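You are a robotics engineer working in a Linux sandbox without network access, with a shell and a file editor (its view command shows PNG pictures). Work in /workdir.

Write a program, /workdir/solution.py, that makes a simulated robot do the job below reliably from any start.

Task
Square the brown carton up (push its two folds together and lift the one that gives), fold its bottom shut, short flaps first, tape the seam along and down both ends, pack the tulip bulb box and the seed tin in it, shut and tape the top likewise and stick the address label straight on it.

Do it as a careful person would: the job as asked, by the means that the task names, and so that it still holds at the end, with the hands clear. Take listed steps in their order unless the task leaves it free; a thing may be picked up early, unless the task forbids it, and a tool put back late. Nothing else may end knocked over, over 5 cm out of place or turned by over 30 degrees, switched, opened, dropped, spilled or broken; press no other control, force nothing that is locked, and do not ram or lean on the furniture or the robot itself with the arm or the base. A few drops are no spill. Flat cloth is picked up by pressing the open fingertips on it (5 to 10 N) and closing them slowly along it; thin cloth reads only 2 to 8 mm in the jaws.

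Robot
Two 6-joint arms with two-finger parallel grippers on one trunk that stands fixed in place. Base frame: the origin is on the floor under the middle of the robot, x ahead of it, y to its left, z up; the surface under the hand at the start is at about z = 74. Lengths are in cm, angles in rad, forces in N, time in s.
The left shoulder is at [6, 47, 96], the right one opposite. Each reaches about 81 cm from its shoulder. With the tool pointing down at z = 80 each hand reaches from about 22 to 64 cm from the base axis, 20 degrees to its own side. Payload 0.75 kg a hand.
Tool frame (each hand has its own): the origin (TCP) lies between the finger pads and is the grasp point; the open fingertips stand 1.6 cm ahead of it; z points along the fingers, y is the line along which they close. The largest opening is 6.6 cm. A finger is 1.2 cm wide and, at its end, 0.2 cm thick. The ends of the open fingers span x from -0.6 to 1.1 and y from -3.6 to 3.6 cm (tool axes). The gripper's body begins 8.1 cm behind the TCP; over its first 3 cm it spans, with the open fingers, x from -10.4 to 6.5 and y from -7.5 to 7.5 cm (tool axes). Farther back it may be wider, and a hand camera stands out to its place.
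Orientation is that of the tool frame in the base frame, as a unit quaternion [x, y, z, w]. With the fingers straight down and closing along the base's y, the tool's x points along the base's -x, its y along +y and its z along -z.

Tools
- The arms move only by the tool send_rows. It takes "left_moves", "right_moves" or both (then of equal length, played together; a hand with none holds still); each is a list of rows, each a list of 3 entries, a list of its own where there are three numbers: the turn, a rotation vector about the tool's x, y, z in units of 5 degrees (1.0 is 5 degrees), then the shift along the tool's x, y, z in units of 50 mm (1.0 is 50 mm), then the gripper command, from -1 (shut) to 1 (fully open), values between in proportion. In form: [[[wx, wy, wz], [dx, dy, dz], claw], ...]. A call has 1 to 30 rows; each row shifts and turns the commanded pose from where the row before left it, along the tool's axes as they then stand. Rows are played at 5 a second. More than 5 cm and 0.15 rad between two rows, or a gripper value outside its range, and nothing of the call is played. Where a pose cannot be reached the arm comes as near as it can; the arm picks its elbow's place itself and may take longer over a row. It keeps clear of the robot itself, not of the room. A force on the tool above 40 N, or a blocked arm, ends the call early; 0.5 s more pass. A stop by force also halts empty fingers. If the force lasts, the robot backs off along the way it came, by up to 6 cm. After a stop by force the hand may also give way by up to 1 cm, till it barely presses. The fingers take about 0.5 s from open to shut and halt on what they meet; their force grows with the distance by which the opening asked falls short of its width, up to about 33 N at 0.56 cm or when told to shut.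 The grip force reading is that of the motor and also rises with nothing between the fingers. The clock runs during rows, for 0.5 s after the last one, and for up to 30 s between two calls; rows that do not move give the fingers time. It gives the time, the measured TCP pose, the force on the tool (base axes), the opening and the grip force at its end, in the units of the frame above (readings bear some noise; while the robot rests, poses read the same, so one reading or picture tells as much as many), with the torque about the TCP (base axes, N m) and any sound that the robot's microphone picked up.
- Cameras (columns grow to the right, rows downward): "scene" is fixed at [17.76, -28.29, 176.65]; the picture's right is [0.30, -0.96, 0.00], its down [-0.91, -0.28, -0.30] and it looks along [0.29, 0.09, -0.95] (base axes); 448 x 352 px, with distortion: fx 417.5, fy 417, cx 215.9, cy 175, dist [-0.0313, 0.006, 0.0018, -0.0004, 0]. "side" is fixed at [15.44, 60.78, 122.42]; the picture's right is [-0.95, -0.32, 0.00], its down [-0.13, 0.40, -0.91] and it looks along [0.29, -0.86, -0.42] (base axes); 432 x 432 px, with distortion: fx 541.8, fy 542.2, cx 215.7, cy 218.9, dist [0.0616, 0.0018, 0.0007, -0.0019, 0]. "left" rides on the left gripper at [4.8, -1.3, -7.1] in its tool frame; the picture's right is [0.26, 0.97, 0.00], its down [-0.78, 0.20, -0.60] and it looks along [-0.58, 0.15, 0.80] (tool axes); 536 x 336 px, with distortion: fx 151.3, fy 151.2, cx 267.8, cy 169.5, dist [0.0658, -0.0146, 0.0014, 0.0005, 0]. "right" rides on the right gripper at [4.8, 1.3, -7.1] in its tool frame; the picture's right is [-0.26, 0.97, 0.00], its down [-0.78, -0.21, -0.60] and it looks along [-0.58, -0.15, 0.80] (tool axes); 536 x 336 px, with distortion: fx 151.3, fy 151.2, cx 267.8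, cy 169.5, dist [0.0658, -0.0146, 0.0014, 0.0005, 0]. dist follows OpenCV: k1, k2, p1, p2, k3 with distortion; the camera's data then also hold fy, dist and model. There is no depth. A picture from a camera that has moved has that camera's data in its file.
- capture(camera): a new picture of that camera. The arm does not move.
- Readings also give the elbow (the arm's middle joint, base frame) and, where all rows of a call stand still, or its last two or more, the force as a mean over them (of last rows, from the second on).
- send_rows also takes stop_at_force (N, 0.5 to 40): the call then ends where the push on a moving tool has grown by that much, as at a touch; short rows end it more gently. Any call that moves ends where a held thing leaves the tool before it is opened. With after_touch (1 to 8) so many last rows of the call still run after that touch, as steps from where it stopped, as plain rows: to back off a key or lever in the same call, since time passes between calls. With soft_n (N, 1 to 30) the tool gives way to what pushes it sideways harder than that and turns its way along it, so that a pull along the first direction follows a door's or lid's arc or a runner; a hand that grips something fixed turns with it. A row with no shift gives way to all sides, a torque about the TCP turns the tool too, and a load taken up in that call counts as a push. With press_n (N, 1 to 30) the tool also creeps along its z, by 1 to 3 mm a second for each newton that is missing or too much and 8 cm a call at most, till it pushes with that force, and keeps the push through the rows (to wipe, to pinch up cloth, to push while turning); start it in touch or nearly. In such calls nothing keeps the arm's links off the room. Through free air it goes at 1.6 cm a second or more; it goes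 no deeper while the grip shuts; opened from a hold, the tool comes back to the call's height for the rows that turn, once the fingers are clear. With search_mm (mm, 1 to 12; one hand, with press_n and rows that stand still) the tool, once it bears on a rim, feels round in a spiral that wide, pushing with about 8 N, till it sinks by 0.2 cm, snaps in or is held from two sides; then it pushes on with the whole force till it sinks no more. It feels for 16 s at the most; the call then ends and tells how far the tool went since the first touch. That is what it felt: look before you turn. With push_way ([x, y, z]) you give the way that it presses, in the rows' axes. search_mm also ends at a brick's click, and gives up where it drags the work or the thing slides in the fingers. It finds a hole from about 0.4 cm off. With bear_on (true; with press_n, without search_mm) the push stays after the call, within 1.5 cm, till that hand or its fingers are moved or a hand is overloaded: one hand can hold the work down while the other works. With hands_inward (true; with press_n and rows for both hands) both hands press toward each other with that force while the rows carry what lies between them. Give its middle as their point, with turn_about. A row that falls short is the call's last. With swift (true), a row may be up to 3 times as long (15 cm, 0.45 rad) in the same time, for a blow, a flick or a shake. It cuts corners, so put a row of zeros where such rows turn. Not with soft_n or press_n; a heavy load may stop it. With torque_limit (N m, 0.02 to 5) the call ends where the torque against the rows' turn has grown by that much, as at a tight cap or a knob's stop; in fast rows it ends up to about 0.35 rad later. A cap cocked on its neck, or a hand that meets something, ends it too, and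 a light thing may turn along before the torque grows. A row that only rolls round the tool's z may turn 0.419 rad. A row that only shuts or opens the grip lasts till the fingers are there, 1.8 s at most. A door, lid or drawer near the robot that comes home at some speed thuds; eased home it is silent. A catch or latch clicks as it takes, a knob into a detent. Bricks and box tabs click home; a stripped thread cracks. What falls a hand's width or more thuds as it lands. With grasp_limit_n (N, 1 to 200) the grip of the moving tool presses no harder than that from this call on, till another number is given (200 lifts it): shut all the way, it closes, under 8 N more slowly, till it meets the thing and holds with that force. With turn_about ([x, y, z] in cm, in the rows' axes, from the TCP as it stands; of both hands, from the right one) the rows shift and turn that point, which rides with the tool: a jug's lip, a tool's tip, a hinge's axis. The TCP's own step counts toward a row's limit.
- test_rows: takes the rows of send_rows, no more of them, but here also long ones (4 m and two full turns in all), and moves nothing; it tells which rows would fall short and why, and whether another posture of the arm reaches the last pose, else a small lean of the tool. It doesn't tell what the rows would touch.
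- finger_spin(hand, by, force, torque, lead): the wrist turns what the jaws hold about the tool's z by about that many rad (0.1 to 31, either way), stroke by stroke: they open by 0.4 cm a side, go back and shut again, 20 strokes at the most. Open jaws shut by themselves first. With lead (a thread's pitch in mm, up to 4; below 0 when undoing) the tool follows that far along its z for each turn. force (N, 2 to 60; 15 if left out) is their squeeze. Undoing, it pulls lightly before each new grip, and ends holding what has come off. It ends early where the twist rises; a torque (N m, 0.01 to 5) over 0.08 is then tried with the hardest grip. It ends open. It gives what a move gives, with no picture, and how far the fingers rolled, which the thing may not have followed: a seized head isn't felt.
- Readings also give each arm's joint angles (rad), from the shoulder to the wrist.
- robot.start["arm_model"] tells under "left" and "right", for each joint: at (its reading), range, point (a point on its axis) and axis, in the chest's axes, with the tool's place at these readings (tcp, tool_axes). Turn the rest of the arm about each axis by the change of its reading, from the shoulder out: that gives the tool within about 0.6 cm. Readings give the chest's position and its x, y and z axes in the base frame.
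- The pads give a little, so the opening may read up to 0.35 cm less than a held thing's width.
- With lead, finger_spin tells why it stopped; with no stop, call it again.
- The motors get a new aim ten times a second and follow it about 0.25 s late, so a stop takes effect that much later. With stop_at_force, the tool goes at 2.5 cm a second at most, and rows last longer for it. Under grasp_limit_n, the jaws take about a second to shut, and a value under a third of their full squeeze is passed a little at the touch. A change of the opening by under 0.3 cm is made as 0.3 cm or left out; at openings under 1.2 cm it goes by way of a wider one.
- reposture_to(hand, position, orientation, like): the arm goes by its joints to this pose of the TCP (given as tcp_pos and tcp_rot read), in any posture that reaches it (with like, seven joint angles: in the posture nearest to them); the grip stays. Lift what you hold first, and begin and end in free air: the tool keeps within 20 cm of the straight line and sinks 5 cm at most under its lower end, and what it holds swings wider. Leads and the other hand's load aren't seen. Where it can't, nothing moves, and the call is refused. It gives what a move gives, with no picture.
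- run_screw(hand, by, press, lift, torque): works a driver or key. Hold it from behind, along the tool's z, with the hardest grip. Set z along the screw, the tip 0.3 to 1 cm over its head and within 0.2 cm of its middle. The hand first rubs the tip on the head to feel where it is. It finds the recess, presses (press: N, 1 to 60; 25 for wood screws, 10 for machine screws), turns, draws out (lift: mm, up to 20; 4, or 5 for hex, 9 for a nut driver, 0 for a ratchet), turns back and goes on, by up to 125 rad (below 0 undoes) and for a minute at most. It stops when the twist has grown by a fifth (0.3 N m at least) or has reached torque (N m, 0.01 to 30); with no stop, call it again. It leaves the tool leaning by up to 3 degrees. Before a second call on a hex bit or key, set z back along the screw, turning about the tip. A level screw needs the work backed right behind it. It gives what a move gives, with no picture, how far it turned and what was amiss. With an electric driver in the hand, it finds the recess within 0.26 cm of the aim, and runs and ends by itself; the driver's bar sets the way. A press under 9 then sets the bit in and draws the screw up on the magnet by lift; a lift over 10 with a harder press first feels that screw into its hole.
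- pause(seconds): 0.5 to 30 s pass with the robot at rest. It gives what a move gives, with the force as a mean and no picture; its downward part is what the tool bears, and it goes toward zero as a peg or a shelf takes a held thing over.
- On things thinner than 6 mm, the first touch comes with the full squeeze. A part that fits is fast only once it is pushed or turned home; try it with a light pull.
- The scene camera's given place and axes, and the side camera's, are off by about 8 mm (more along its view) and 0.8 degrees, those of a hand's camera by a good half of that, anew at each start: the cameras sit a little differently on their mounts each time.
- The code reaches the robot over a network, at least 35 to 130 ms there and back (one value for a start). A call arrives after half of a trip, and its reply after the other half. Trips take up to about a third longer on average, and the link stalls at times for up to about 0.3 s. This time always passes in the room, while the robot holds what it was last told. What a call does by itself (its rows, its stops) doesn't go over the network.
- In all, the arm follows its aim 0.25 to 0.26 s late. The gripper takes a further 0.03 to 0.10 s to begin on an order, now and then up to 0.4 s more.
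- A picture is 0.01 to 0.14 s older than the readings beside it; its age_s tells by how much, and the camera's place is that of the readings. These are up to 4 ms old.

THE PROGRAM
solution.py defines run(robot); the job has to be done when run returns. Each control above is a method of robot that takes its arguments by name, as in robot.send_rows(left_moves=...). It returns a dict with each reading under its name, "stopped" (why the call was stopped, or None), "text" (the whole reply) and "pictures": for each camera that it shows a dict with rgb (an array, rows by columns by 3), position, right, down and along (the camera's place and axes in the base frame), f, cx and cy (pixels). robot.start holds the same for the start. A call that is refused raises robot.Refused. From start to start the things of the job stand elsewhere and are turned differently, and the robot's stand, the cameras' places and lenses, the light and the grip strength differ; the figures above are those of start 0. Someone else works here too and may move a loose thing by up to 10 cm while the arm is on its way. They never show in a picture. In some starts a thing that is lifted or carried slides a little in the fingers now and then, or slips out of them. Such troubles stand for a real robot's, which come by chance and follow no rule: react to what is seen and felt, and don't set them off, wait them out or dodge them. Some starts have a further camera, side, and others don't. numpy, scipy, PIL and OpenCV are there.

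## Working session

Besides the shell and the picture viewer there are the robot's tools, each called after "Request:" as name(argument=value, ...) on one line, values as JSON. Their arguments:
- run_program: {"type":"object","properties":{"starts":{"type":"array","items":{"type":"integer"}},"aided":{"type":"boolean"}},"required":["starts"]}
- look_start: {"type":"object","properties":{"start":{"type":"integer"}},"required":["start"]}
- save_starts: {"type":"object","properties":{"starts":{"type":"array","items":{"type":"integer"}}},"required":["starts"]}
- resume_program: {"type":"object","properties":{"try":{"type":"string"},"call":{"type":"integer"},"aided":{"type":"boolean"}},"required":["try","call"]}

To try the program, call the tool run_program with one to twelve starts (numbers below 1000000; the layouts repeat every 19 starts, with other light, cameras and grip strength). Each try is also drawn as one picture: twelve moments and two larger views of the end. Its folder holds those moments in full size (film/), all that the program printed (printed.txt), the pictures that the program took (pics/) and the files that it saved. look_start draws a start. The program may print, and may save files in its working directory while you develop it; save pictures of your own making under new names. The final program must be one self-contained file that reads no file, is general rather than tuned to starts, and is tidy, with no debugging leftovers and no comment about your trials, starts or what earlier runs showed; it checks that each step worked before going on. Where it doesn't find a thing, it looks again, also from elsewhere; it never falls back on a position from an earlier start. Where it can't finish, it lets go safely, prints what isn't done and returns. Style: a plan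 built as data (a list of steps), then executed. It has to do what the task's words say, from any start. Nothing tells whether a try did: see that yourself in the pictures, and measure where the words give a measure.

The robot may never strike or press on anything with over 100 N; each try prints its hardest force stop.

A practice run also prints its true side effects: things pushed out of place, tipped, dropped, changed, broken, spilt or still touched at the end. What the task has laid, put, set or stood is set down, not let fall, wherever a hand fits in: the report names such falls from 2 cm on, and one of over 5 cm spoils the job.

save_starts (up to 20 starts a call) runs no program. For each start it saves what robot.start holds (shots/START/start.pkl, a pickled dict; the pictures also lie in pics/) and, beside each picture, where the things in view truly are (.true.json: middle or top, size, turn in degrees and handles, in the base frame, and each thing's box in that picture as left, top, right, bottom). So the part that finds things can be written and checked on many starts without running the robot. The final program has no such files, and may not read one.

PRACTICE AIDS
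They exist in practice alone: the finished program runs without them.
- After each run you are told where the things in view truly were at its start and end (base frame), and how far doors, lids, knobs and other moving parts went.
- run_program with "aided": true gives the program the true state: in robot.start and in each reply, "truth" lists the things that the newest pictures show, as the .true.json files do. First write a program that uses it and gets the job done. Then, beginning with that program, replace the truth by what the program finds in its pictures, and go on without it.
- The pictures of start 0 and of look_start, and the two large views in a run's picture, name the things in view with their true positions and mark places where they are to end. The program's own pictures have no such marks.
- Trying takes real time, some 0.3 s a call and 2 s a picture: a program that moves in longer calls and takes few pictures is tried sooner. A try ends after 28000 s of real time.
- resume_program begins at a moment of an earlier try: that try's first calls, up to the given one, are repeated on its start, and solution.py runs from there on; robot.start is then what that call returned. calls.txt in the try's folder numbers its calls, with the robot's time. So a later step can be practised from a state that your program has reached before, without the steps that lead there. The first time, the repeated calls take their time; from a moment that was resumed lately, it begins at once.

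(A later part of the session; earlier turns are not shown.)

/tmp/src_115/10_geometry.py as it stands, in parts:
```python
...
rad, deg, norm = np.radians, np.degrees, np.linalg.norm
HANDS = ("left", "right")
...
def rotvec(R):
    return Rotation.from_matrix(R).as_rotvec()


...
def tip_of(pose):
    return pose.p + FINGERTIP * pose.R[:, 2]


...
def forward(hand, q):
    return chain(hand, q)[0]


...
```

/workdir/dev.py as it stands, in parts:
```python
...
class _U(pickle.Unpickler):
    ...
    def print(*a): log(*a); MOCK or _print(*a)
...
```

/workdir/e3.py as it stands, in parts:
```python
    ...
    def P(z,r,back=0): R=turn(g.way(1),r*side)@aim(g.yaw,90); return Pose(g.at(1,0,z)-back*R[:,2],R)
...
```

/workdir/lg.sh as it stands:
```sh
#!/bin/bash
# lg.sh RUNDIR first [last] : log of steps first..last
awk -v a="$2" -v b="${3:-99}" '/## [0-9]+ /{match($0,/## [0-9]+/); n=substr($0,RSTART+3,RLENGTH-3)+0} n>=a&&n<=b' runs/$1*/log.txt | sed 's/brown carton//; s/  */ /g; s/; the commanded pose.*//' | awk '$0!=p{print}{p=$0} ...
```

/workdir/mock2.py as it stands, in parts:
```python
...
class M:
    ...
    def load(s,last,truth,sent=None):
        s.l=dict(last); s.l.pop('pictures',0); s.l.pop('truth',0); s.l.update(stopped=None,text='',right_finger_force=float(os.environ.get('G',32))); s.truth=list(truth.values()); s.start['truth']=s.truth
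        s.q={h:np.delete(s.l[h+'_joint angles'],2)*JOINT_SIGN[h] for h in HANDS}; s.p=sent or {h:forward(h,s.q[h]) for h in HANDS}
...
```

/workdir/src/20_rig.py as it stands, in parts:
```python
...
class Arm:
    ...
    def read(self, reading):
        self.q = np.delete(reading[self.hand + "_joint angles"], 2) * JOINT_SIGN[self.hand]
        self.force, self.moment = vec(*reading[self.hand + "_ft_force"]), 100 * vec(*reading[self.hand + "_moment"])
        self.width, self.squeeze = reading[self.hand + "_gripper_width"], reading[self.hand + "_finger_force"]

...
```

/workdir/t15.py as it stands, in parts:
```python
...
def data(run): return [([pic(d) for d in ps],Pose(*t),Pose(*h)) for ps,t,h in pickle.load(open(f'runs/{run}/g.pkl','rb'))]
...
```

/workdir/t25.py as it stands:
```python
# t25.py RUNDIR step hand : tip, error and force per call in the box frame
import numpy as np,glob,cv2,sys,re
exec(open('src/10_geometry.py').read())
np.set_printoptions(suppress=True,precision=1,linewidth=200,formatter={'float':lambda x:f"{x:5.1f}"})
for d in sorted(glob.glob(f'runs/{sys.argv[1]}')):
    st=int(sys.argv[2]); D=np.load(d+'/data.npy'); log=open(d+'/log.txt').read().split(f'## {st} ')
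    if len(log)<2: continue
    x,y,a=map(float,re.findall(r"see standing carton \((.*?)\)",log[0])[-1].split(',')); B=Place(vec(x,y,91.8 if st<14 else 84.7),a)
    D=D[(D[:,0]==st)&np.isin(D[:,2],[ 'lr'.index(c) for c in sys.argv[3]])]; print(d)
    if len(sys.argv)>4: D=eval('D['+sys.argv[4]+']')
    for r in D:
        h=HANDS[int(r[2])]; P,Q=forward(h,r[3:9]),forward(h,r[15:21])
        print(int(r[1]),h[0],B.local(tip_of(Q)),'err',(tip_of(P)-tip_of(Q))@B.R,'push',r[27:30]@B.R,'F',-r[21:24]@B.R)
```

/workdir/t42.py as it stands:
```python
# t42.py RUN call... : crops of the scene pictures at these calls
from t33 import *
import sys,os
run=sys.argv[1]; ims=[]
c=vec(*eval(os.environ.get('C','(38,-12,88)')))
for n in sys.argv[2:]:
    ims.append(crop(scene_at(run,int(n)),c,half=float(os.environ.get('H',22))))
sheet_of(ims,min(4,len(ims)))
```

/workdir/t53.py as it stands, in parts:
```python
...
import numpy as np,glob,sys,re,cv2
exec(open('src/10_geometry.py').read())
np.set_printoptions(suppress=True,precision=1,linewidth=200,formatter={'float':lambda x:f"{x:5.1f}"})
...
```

```bash
cd /workdir && for f in runs/11[1-8]_*/log.txt; do if grep -q "^## 26" $f; then echo -n "$(echo $f | cut -d/ -f2) "; sed -n '/^## 25/,/^== 27/p' $f | grep -E "^   az|^   label|see label.*err" | sed 's/\[8[0-9.]*, [0-9.]*\]//; s/label//; s/see.*err//; s/^   az \(\[[^]]*\]\).*/\1/' | sed -n '1p;3p;5,7p' | tr -s ' \n' ' '; echo; fi; done; python3 t25.py 118_start90 26 lr '-32:' | head -24; python3 t25.py 118_start96 26 l '-9:-3'
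```

```text
111_start20  [ 0.5 -0.5] -1 [-20 12] [-0.6 3.2 1. ] -2 4 [-0.7 3.2 0.4] -2 0 [-0.6 3.1 0.1] -1 0 
111_start43  [0.1 0.1] -1 [-10 28] [-0. 3.8 0.9] -2 3 [-0.2 3.8 0.3] -2 0 [-0.2 3.6 0.1] -2 0 
111_start45  [0.5 0. ] -0 [-20 12] [-0.2 2.7 1. ] -4 5 [-0.5 2.7 0.5] -4 0 [-0.4 2.5 0.1] -5 0 
111_start47  [0.3 0.2] -0 [-20 12] [-0. 3.3 0.9] -2 5 [-0.3 3.4 0.4] -1 0 [-0.2 3.1 0.1] -2 0 
111_start49  [ 0.3 -0.1] -0 [-20 12] [-0.2 3.4 1. ] -1 6 [-0.5 3.5 0.4] -1 0 [-0.4 3.2 0.1] -2 0 
111_start53  [-0.2 0.2] 1 [-20 12] [0.4 3.6 0.8] -3 4 [0.3 3.5 0.3] -3 1 [0.3 3.5 0.1] -3 0 
111_start54  [ 0. -0.1] -0 [-30 12] [0.1 3.6 1. ] -1 10 [-0.1 3.7 0.2] 0 0 [-0. 3.6 0.2] 0 0 
115_start50  [-0.5 0.4] 1 [-20 20] [0.5 3.9 0.8] -2 4 [0.5 3.9 0.5] -2 0 [0.6 3.7 0.1] -3 0 
115_start52  [0.9 0.2] -0 [-30 12] [-0.2 2.7 1.1] -1 10 [-0.4 2.8 0.2] 0 0 [-0.3 2.6 0.2] -1 0 
115_start58  [ 0.6 -0.6] -1 [-30 12] [-0.8 2.9 1.3] -3 12 [-0.9 3.1 0.2] -3 2 [-0.9 3. 0.1] -3 0 
115_start60  [0.3 0.4] 1 [-20 12] [0.1 2.9 0.9] -3 4 [0.1 2.9 0.5] -3 0 [0.1 2.8 0.1] -3 0 
115_start61  [ 0.5 -0.5] -1 [-20 12] [-0.2 3.5 0.9] 0 5 [-0.4 3.5 0.5] 0 0 [-0.3 3.3 0.1] -1 0 
115_start62  [0.2 0.1] -1 [-20 12] 
115_start63  [ 0.6 -0.5] -0 [-20 20] [-0.5 3.6 0.9] -1 4 [-0.5 3.7 0.4] -1 0 [-0.5 3.4 0.1] -2 0 
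115_start65  [ 0.3 -0.1] -1 [-30 12] [-0.3 2.9 1. ] -1 10 [-0.5 2.9 0.3] -1 1 [-0.3 2.6 0.1] -2 0 
116_start32  [0.2 0.2] 0 [-30 20] [-0.1 3.7 0.9] 12 11 [-0.1 3.8 0.7] 12 5 [-4.3 3.4 0.1] 23 0 
116_start68  [ 0.4 -0. ] -0 [-20 12] [-0.2 3.4 1.1] -2 6 [-0.4 3.5 0.5] -2 0 [-0.4 3.4 0.1] -2 0 
116_start75  [ 0.7 -0.1] -1 [-20 12] [-0.2 3.1 1.1] -1 6 [-0.4 3.1 0.5] -1 0 [-0.3 3. 0.1] -1 0 
116_start77  [ 0.4 -0.6] -1 [-10 12] [-0.8 2.9 0.9] -1 2 [-1. 2.8 0.2] -1 0 [-0.8 2.6 0.1] -1 0 
118_start81  [-0. 0.1] -1 [-20 12] [0.1 3.7 1.1] -2 8 [-0.1 3.8 0.5] -2 0 [-0.1 3.7 0.1] -2 0 
118_start84  [ 0.3 -0.1] -0 [-20 12] [-0. 3.7 1. ] -2 4 [-0.3 3.7 0.5] -1 0 [-0.2 3.6 0.1] -2 0 
118_start90  [0.8 0.3] 0 [-30 12] [-0.1 2.3 1.1] -3 10 [-2.3 1.7 0.6] -4 0 
118_start92  [ 0.1 -0.1] -0 [-20 12] [-0.2 3.7 1. ] -2 6 [-0.3 3.6 0.5] -2 0 [-0.4 3.5 0.1] -2 0 
118_start93  [0.3 0.3] 0 [-10 28] [0. 2.9 0.9] -2 1 [-0.2 2.9 0.2] -2 0 [-0.1 2.8 0.1] -2 0 
118_start94  [ 0.5 -0. ] -0 [-20 12] [-0.1 3.3 0.9] -1 4 [-0.2 3.2 0.2] -1 1 [-0.1 3.1 0.1] -1 0 
118_start96  [ 0.3 -0.6] -1 [-20 12] [-0.6 2.9 1.1] -5 6 [-0.8 2.9 0.4] -5 0 [-0.6 2.7 0.1] -5 0 
runs/118_start90
708 l [ -3.9   3.8  -0.0] err [  0.2   0.2   0.5] push [  0.0   0.0   0.0] F [  0.8  -2.3 -11.1]
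709 l [ -3.9   3.8  -0.0] err [  0.1   0.1   0.5] push [  0.0   0.0   0.0] F [  0.2   0.6 -12.2]
711 r [  5.0   2.4   3.1] err [  0.0  -0.4  -0.2] push [  0.0   0.0   0.0] F [ -0.1   0.4  -2.2]
712 r [  5.0   2.4   3.1] err [ -0.1   0.1   0.1] push [  0.0   0.0   0.0] F [ -0.4   5.2   0.8]
713 r [  5.0   2.4   3.1] err [ -0.0  -0.0  -0.1] push [  0.0   0.0   0.0] F [  0.3  -0.7  -1.3]
714 r [  5.0   2.4   1.6] err [  0.1  -0.1  -0.1] push [  0.0   0.0   0.0] F [  0.3  -0.0  -1.3]
715 r [  5.0   2.4   0.5] err [  0.1   0.1   0.3] push [  0.0   0.0   0.0] F [ -1.1   0.5  -7.2]
716 r [  5.0   2.4   0.5] err [  0.1   0.2   0.3] push [  0.0   0.0 -12.0] F [ -0.8   1.4 -17.4]
717 r [  2.6   2.4   1.6] err [  0.1   0.1   0.1] push [  0.0   0.0   0.0] F [ -0.3   4.8  -1.3]
718 r [  2.5   2.4   0.5] err [  0.1   0.5   0.2] push [  0.0   0.0   0.0] F [ -1.3   1.3  -4.6]
719 r [  2.5   2.4   0.5] err [  0.1   0.5   0.2] push [  0.0   0.0 -12.0] F [ -0.4  -0.1 -16.9]
720 r [  0.1   2.4   1.5] err [ -0.1   0.3   0.1] push [  0.0   0.0   0.0] F [ -1.3   4.4  -0.6]
721 r [  0.1   2.4   0.4] err [ -0.2   0.5   0.3] push [  0.0   0.0   0.0] F [ -0.3  -0.3  -3.4]
722 r [  0.1   2.4   0.4] err [ -0.1   0.5   0.2] push [  0.0   0.0 -12.0] F [ -0.5   1.5 -16.6]
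724 l [ -3.9   3.8   0.5] err [ -0.0   0.1  -0.5] push [  0.0   0.0   0.0] F [-12.9  -3.6  -1.7]
725 l [ -6.5   5.3   0.5] err [  0.5  -1.9  -0.5] push [  0.0   0.0   0.0] F [-18.9  -0.1   2.5]
728 r [  0.1   2.4   0.4] err [ -1.7  -0.2   0.1] push [  0.0   0.0 -12.0] F [  4.3  -3.7  -7.1]
729 l [-15.1   7.4   0.9] err [  0.2  -0.0   0.1] push [  0.0   0.0   0.0] F [  1.5   0.7   4.1]
729 r [ -1.6   2.3   0.5] err [ -0.2   0.5   0.4] push [  0.0   0.0   0.0] F [ -0.7   3.3   0.2]
730 l [-18.4  10.0   5.5] err [  0.3  -0.1  -0.1] push [  0.0   0.0   0.0] F [ -4.6  -2.9   7.1]
731 r [ -1.6   2.3   0.5] err [ -0.4   0.6   0.6] push [  0.0   0.0   0.0] F [  0.4  -1.1  -0.6]
732 r [  0.6   2.2   7.0] err [ -0.2   0.3   0.8] push [  0.0   0.0   0.0] F [  1.1  -1.2   3.0]
733 l [-18.9   9.6  20.5] err [ -0.3  -0.6  -0.1] push [  0.0   0.0   0.0] F [ -4.2  -2.7   5.2]
runs/118_start96
690 l [ -4.2   6.6   1.2] err [ -0.1   0.2   0.2] push [  0.0   0.0   0.0] F [  4.4   3.2  -1.6]
691 l [ -4.2   6.6   1.2] err [ -0.1   0.2   0.1] push [  0.0   0.0   0.0] F [ -3.5  -5.2  -5.3]
692 l [ -4.2   6.6   1.2] err [ -0.0   0.2   0.3] push [  0.0   0.0   0.0] F [  6.5   4.5  -3.2]
706 l [ -4.2   6.6   1.7] err [  0.3  -0.3  -0.5] push [  0.0   0.0   0.0] F [ -4.9  -4.2   2.1]
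707 l [ -7.0   7.6   1.6] err [  0.3  -0.6  -0.6] push [  0.0   0.0   0.0] F [ -6.9  -5.2   3.4]
709 l [-17.4  11.0  14.7] err [  0.1  -0.1  -0.2] push [  0.0   0.0   0.0] F [ -0.7   0.2   3.2]
```

```bash
cd /workdir && C="(36,-6,86)" H=17 python3 t42.py 118_start90 706 723 726
```

```text
(no output)
```

View /workdir/v/a.png

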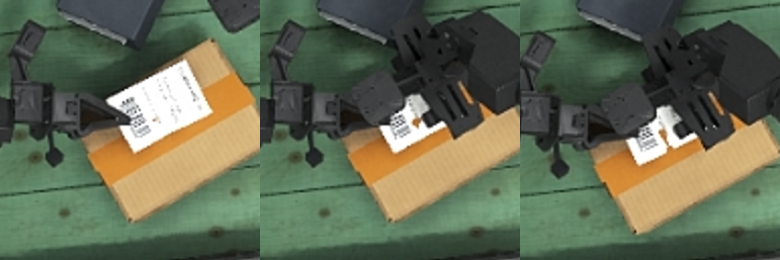

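```bash
cd /workdir && W=200 ./lg.sh 116_start32 24 26 | sed 's/backB.*c=/c=/' | tail -18; n=$(grep "== 26" runs/116_start32/log.txt | cut -d' ' -f4); C="(36,-6,86)" H=19 python3 t42.py 116_start32 $((n-15)) $((n-1)) $((n+5)) $((n+30))
```

```text
 see label (44.2,1.7,0) m=1.00 #819 err [0.2 0.2] 0
 az [0. 0. 0.] 0.0
 see standing carton (29.8,-12.2,-83) [-1. 90. 90. 90. 90. 0. 0.] m=0.95 #819 | wall [ 0.1 7.6 -5.2] 0.4
== 25 call 819 t 1229
## 25 peel the label off the feeder
 see label (44.2,1.7,0) m=1.00 #819 err [0.2 0.2] 0
 label [-0.1 3.4 6.4] 0 29 [88.1, 93.6]
 az [-30 20] 1.5 1.5 3.8
 floor 44.5 3.5
== 26 call 835 t 1256
## 26 stick the label on
 label [0.1 2.8 1.7] -1 23 [84.4, 87.7]
 label [-0.1 3.7 0.9] 12 11 [84.2, 86.4]
 label [-0.1 3.8 0.7] 12 5 [84.4, 85.9]
 label [-4.3 3.4 0.1] 23 0 [84.4, 84.5]
 see standing carton (28.6,-8.8,-69) [-0.7 90. 90. 90. 90. 0. 0. ] m=0.81 #874 | wall [-0.1 7.5 -5.2] -0.0
 see label (32.9,-7.3,-60) m=1.00 #874 err [0.3 0.2] 0
== 27 call 874 t 1303
```

View /workdir/v/a.png

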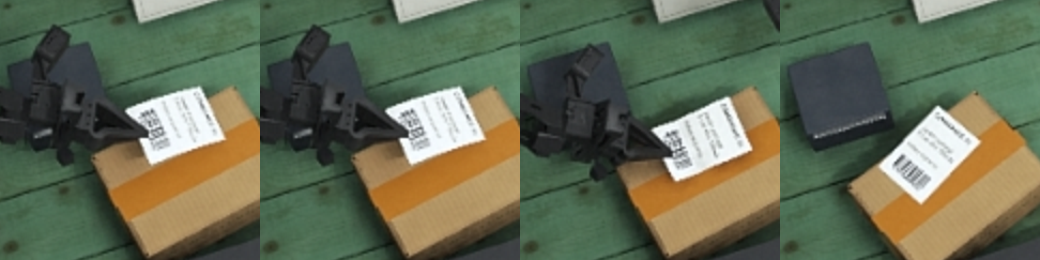

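```bash
cd /workdir && cat > t56.py <<'E'
# t56.py RUN step hand slice: joints and orientation error
import numpy as np,glob,cv2,sys,re
exec(open('src/10_geometry.py').read())
np.set_printoptions(suppress=True,precision=2,linewidth=200)
D=np.load(f'runs/{sys.argv[1]}/data.npy'); D=D[(D[:,0]==int(sys.argv[2]))&np.isin(D[:,2],['lr'.index(c) for c in sys.argv[3]])]
for r in eval('D['+sys.argv[4]+']'):
    h=HANDS[int(r[2])]; P,Q=forward(h,r[3:9]),forward(h,r[15:21])
    print(int(r[1]),h[0],tip_of(Q).round(1),r[15:21],'e',(tip_of(P)-tip_of(Q)).round(1),deg(rotvec(P.R@Q.R.T)).round(),'F',-r[21:24].round())
E
python3 t56.py 116_start32 26 l ':12'; python3 t56.py 118_start90 26 l ':9'; python3 t56.py 118_start94 26 l ':9'
```

```text
838 l [31.5 -8.1 86.7] [-0.83  0.81  1.39  1.67 -1.04 -2.61] e [ 0.2 -0.2  0.4] [-1. -0.  0.] F [ 3. -4. -1.]
839 l [31.6 -8.  84.3] [-0.84  0.83  1.37  1.77 -0.97 -2.68] e [ 0.2 -0.2  0.4] [-0. -0.  0.] F [ 3. -3. -3.]
840 l [31.6 -8.  84.3] [-0.84  0.83  1.37  1.77 -0.97 -2.68] e [ 0.1 -0.1  0.4] [-1.  0.  0.] F [-3.  3. -5.]
841 l [31.6 -8.  84.3] [-0.84  0.83  1.37  1.77 -0.97 -2.68] e [ 0.  -0.1  0.4] [-0.  0. -0.] F [ 2. -4. -4.]
842 l [31.6 -8.  84.3] [-0.84  0.83  1.37  1.77 -0.97 -2.68] e [ 0.1 -0.1  0.4] [-1. -0.  0.] F [-4.  1. -8.]
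858 l [31.6 -8.  84.8] [-0.84  0.82  1.37  1.78 -0.98 -2.69] e [-0.3  0.1 -0.5] [ 0.  1. -0.] F [-0.  3. -3.]
859 l [32.8 -5.3 84.8] [-0.79  0.78  1.44  1.78 -1.01 -2.64] e [-1.  -0.3 -0.5] [ 1.  0. -1.] F [-3.  6.  2.]
861 l [37.3  4.8 97.6] [-0.56  0.47  1.52  1.98 -1.26 -2.83] e [-0.1  0.1 -0.6] [ 1. -0. -0.] F [-1.  1.  2.]
869 l [ 36.5   5.3 105.5] [-0.56  0.31  1.52  1.98 -1.26 -2.83] e [ 0.1  0.  -0.4] [ 1. -0. -0.] F [0. 2. 3.]
870 l [ 19.1  42.2 106. ] [-0.35 -0.97  2.25  0.    1.55 -0.35] e [-0.3  0.1  0.2] [-0. -1. -0.] F [-1.  1. -2.]
872 l [ 20.2  41.8 104.2] [-0.35 -0.85  2.25  0.    1.55 -0.35] e [-0.2  0.  -0.1] [-0.  0. -0.] F [-1.  0. -0.]
705 l [37.7 -5.9 87. ] [-0.78  0.72  1.57  1.4  -0.82 -2.42] e [ 0.1 -0.   0.1] [-0. -0. -0.] F [ 4. -4. -2.]
706 l [37.8 -5.9 84.7] [-0.79  0.74  1.54  1.52 -0.75 -2.51] e [ 0.3 -0.   0.5] [-1. -0. -0.] F [ 3. -6. -5.]
707 l [37.8 -5.9 84.7] [-0.79  0.74  1.54  1.52 -0.75 -2.51] e [ 0.3 -0.1  0.5] [-1. -0.  0.] F [ -3.  -2. -10.]
708 l [37.8 -5.9 84.7] [-0.79  0.74  1.54  1.52 -0.75 -2.51] e [ 0.2 -0.1  0.5] [-0. -0.  0.] F [ -2.  -2. -11.]
709 l [37.8 -5.9 84.7] [-0.79  0.74  1.54  1.52 -0.75 -2.51] e [ 0.2 -0.1  0.5] [-0.  0.  0.] F [  1.   0. -12.]
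724 l [37.8 -5.9 85.2] [-0.79  0.73  1.54  1.53 -0.75 -2.53] e [ 0.1  0.1 -0.5] [0. 0. 0.] F [-8. 10. -2.]
725 l [38.1 -2.9 85.2] [-0.74  0.69  1.63  1.52 -0.79 -2.46] e [-1.6 -1.2 -0.5] [ 0.  0. -1.] F [-8. 17.  2.]
729 l [36.5  5.7 85.6] [-0.59  0.55  1.83  1.73 -0.93 -2.56] e [ 0.1 -0.2  0.1] [-0. -1. -0.] F [ 1. -1.  4.]
730 l [37.5  9.9 90.2] [-0.49  0.41  1.88  1.84 -1.02 -2.64] e [-0.  -0.3 -0.1] [-0. -2. -0.] F [-4.  3.  7.]
666 l [ 44.5 -10.7  86.4] [-0.73  1.07  0.85  1.82 -0.98 -2.91] e [ 0.2 -0.1  0.3] [-0. -1.  0.] F [ 4. -5. -2.]
667 l [ 44.6 -10.7  84.2] [-0.74  1.1   0.81  1.95 -0.95 -3.  ] e [0.3 0.  0.4] [-0. -0.  0.] F [ 4. -4. -2.]
668 l [ 44.6 -10.7  84.2] [-0.74  1.1   0.81  1.95 -0.95 -3.  ] e [0.3 0.  0.3] [-1.  0.  0.] F [-6.  2. -6.]
669 l [ 44.6 -10.7  84.2] [-0.74  1.1   0.81  1.95 -0.95 -3.  ] e [0.3 0.  0.3] [-0.  0.  1.] F [ 2. -1. -5.]
670 l [ 44.6 -10.7  84.2] [-0.74  1.1   0.81  1.95 -0.95 -3.  ] e [0.3 0.1 0.2] [-0. -0.  0.] F [-9.  5. -6.]
683 l [ 44.6 -10.7  84.7] [-0.74  1.09  0.81  1.96 -0.95 -3.  ] e [-0.   0.2 -0.4] [ 0. -0. -0.] F [-9.  6. -2.]
684 l [45.2 -7.7 84.6] [-0.7   1.02  0.94  1.93 -0.97 -2.91] e [-1.3 -0.7 -0.5] [ 1. -0. -2.] F [-7.  8.  2.]
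686 l [48.   3.  97.5] [-0.51  0.68  1.14  2.02 -1.19 -2.99] e [-0.6 -0.2 -0.7] [ 1.  0. -1.] F [-0.  1.  3.]
694 l [ 47.3   3.3 105.7] [-0.51  0.54  1.14  2.02 -1.19 -2.99] e [-0.  -0.1 -0.4] [ 1. -0. -0.] F [-1.  1.  2.]
```

```bash
cd /workdir && ls && wc -l src/* && cat mk.py && cat e.py
```

```text
a1.py
a2.py
a3.py
a4.py
a5.py
body.py
core.py
dev.py
dev_old.py
e.py
e1.py
e2.py
e3.py
e_close.py
e_flaps.py
e_label0.py
e_long.py
e_spread.py
e_spread2.py
e_square.py
e_stand.py
e_tape0.py
e_tape1.py
e_tape2.py
e_tape3.py
ed.py
ev.py
fv.py
g.pkl
guns.json
h.pkl
lay.py
lay2.py
lay3.py
lay4.py
lg.sh
lib0.py
ma.sh
mk.py
mock.py
mock2.py
mock_extra.py
pics
q.py
reg.py
runs
shots
solution.py
src
start0
sv.py
t1.py
t10.py
t11.py
t12.py
t13.py
t14.py
t15.py
t16.py
t2.py
t20.py
t21.py
t22.py
t23.py
t24.py
t25.py
t26.py
t27.py
t28.py
t29.py
t3.py
t30.py
t31.py
t32.py
t33.py
t34.py
t35.py
t36.py
t37.sh
t38.py
t39.py
t4.py
t40.py
t41.py
t42.py
t43.py
t44.py
t45.py
t46.py
t47.py
t48.py
t49.py
t5.py
t50.py
t51.py
t52.py
t53.py
t54.py
t55.py
t56.py
t6.py
t7.py
t8.py
t9.py
tools_m.py
v
vt.py
   214 src/10_geometry.py
   263 src/20_rig.py
   254 src/30_camera.py
    99 src/35_fit.py
   115 src/40_things.py
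   189 src/45_job.py
   212 src/55_square.py
   184 src/60_close.py
   220 src/65_tape.py
   186 src/70_pack.py
    74 src/75_label.py
   209 src/80_plan.py
   292 src/85_steps.py
  2511 total
# mk.py EXP [N... | RUN:CK] : build solution.py from src/*.py + dev.py + EXP; dry-run it
import sys,glob,base64,subprocess,os
s=''.join(open(f).read() for f in sorted(glob.glob('src/[0-8]*.py')))+open('dev.py').read(); a=sys.argv[2:]
if a and ':' in a[0]:
    r,c=a[0].split(':'); d=(glob.glob(f'runs/{r}') or glob.glob(f'runs/{int(r):03d}_*'))[0]
    s+=f"SAVED={base64.b64encode(open(f'{d}/ck_{c}.bin','rb').read())!r}\n"
    print(os.path.basename(d),[l for l in open(d+'/log.txt') if f'== {c} ' in l][-1:]); a=[str(int(d.split('start')[-1])%19)]
open('solution.py','w').write(s+open(sys.argv[1]).read())
if a: subprocess.run(['python3','mock2.py',*a])
TRACE={'tube','box','gun','label','roller'}
def run(robot):
    go(robot)
```

```bash
cd /workdir && cat src/75_label*
```

```text
# ---------------------------------------------------------------- the label

PINCHED = 1.8 - LABEL[0] / 2  # where the label is held, from its middle
LABEL_SIDE = 3.4  # how far beyond the seam its middle goes


def at_label(label, az, back=0, z=0, pitch=12):
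    pose = label.tool(PINCHED, 0, z, az, pitch, -90)
    return shifted(pose, -back * heading(label.yaw + az))


def to_label(job, az, pitch):
    """The way of the left hand onto the label's free end, up with it, and over the carton."""
    label, goal, back = job.label, job.box.moved(t=LABEL_SIDE), 0.6 + 2.6 / cos(az) - 1.65 * sin(pitch)
    return [at_label(label, az, back, 14, pitch), at_label(label, az, back, 0, pitch), at_label(label, az, 0, 0, pitch),
            *[at_label(label.moved(s), az, 0, z, pitch) for s, z in ((-1.5, 1.5), (-3.2, 4), (-5, 9))],
            at_label(label.moved(-7), az, 0, 15, 15), at_label(goal, az, 0, 12, 15), at_label(goal, az, 0, 8, 15)]


def take_label(job, az, pitch):
    """Pinch the end that overhangs the feeder, peel the label off and bring it over the carton."""
    rig, path = job.rig, to_label(job, az, pitch)
    job.label_grip = az, pitch
    rig.left.grip = 0
    rig.fly(left=path)
    rig.move(left=path[1])
    rig.settle("left")
    rig.move(left=path[2], step=1)
    rig.settle("left")
    rig.jaws(rows=5, limit=200, left=-1)
    rig.move(left=path[3:-2], step=1)
    rig.move(left=path[-2:])
    rig.settle("left")
    job.trace("label")


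def stick_label(job):
    """Lay the label on the far half of the top; the right fingers dab it down before the left ones let go."""
    rig, box = job.rig, job.box
    goal = box.moved(t=LABEL_SIDE)

    def left(z, pitch=26, back=0):
        return at_label(goal, job.label_grip[0], back, z, pitch)

    def right(s, z):
        return goal.tool(s, 0, z, 180, 65)

    def dab(s):
        rig.move(right=[shifted(rig.right.target, 1.2 * Z), right(s, 1.5)], push={"right": 0 * Z})
        rig.move(right=right(s, 0.4), step=0.6)
        rig.press(right=-12 * Z)

    rig.right.grip = grip_for(4.2)
    rig.fly(right=[right(14, 14), right(4.5, 0), right(-5, 0)])
    rig.move(left=left(3, 20), step=1)
    rig.move(left=left(0.6), step=0.7)
    rig.settle("left")
    job.trace("label")
    rig.move(right=right(4.7, 3))
    rig.settle("right")
    for s in (4.7, 2.2, -0.3):
        dab(s)
    job.trace("label")
    rig.move(left=left(1.1), grip={"left": grip_for(1.2)}, hold=2)
    rig.move(left=left(1.1, back=3), step=0.5)
    job.trace("label")
    rig.move(left=[left(3, back=10), left(14, back=14)], step=2)
    for s in (-2.6, -4.9):
        dab(s)
    rig.move(right=[right(-4.9, 3), right(5, 14)], push={"right": 0 * Z})
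    rig.park()
    job.trace("label")
```

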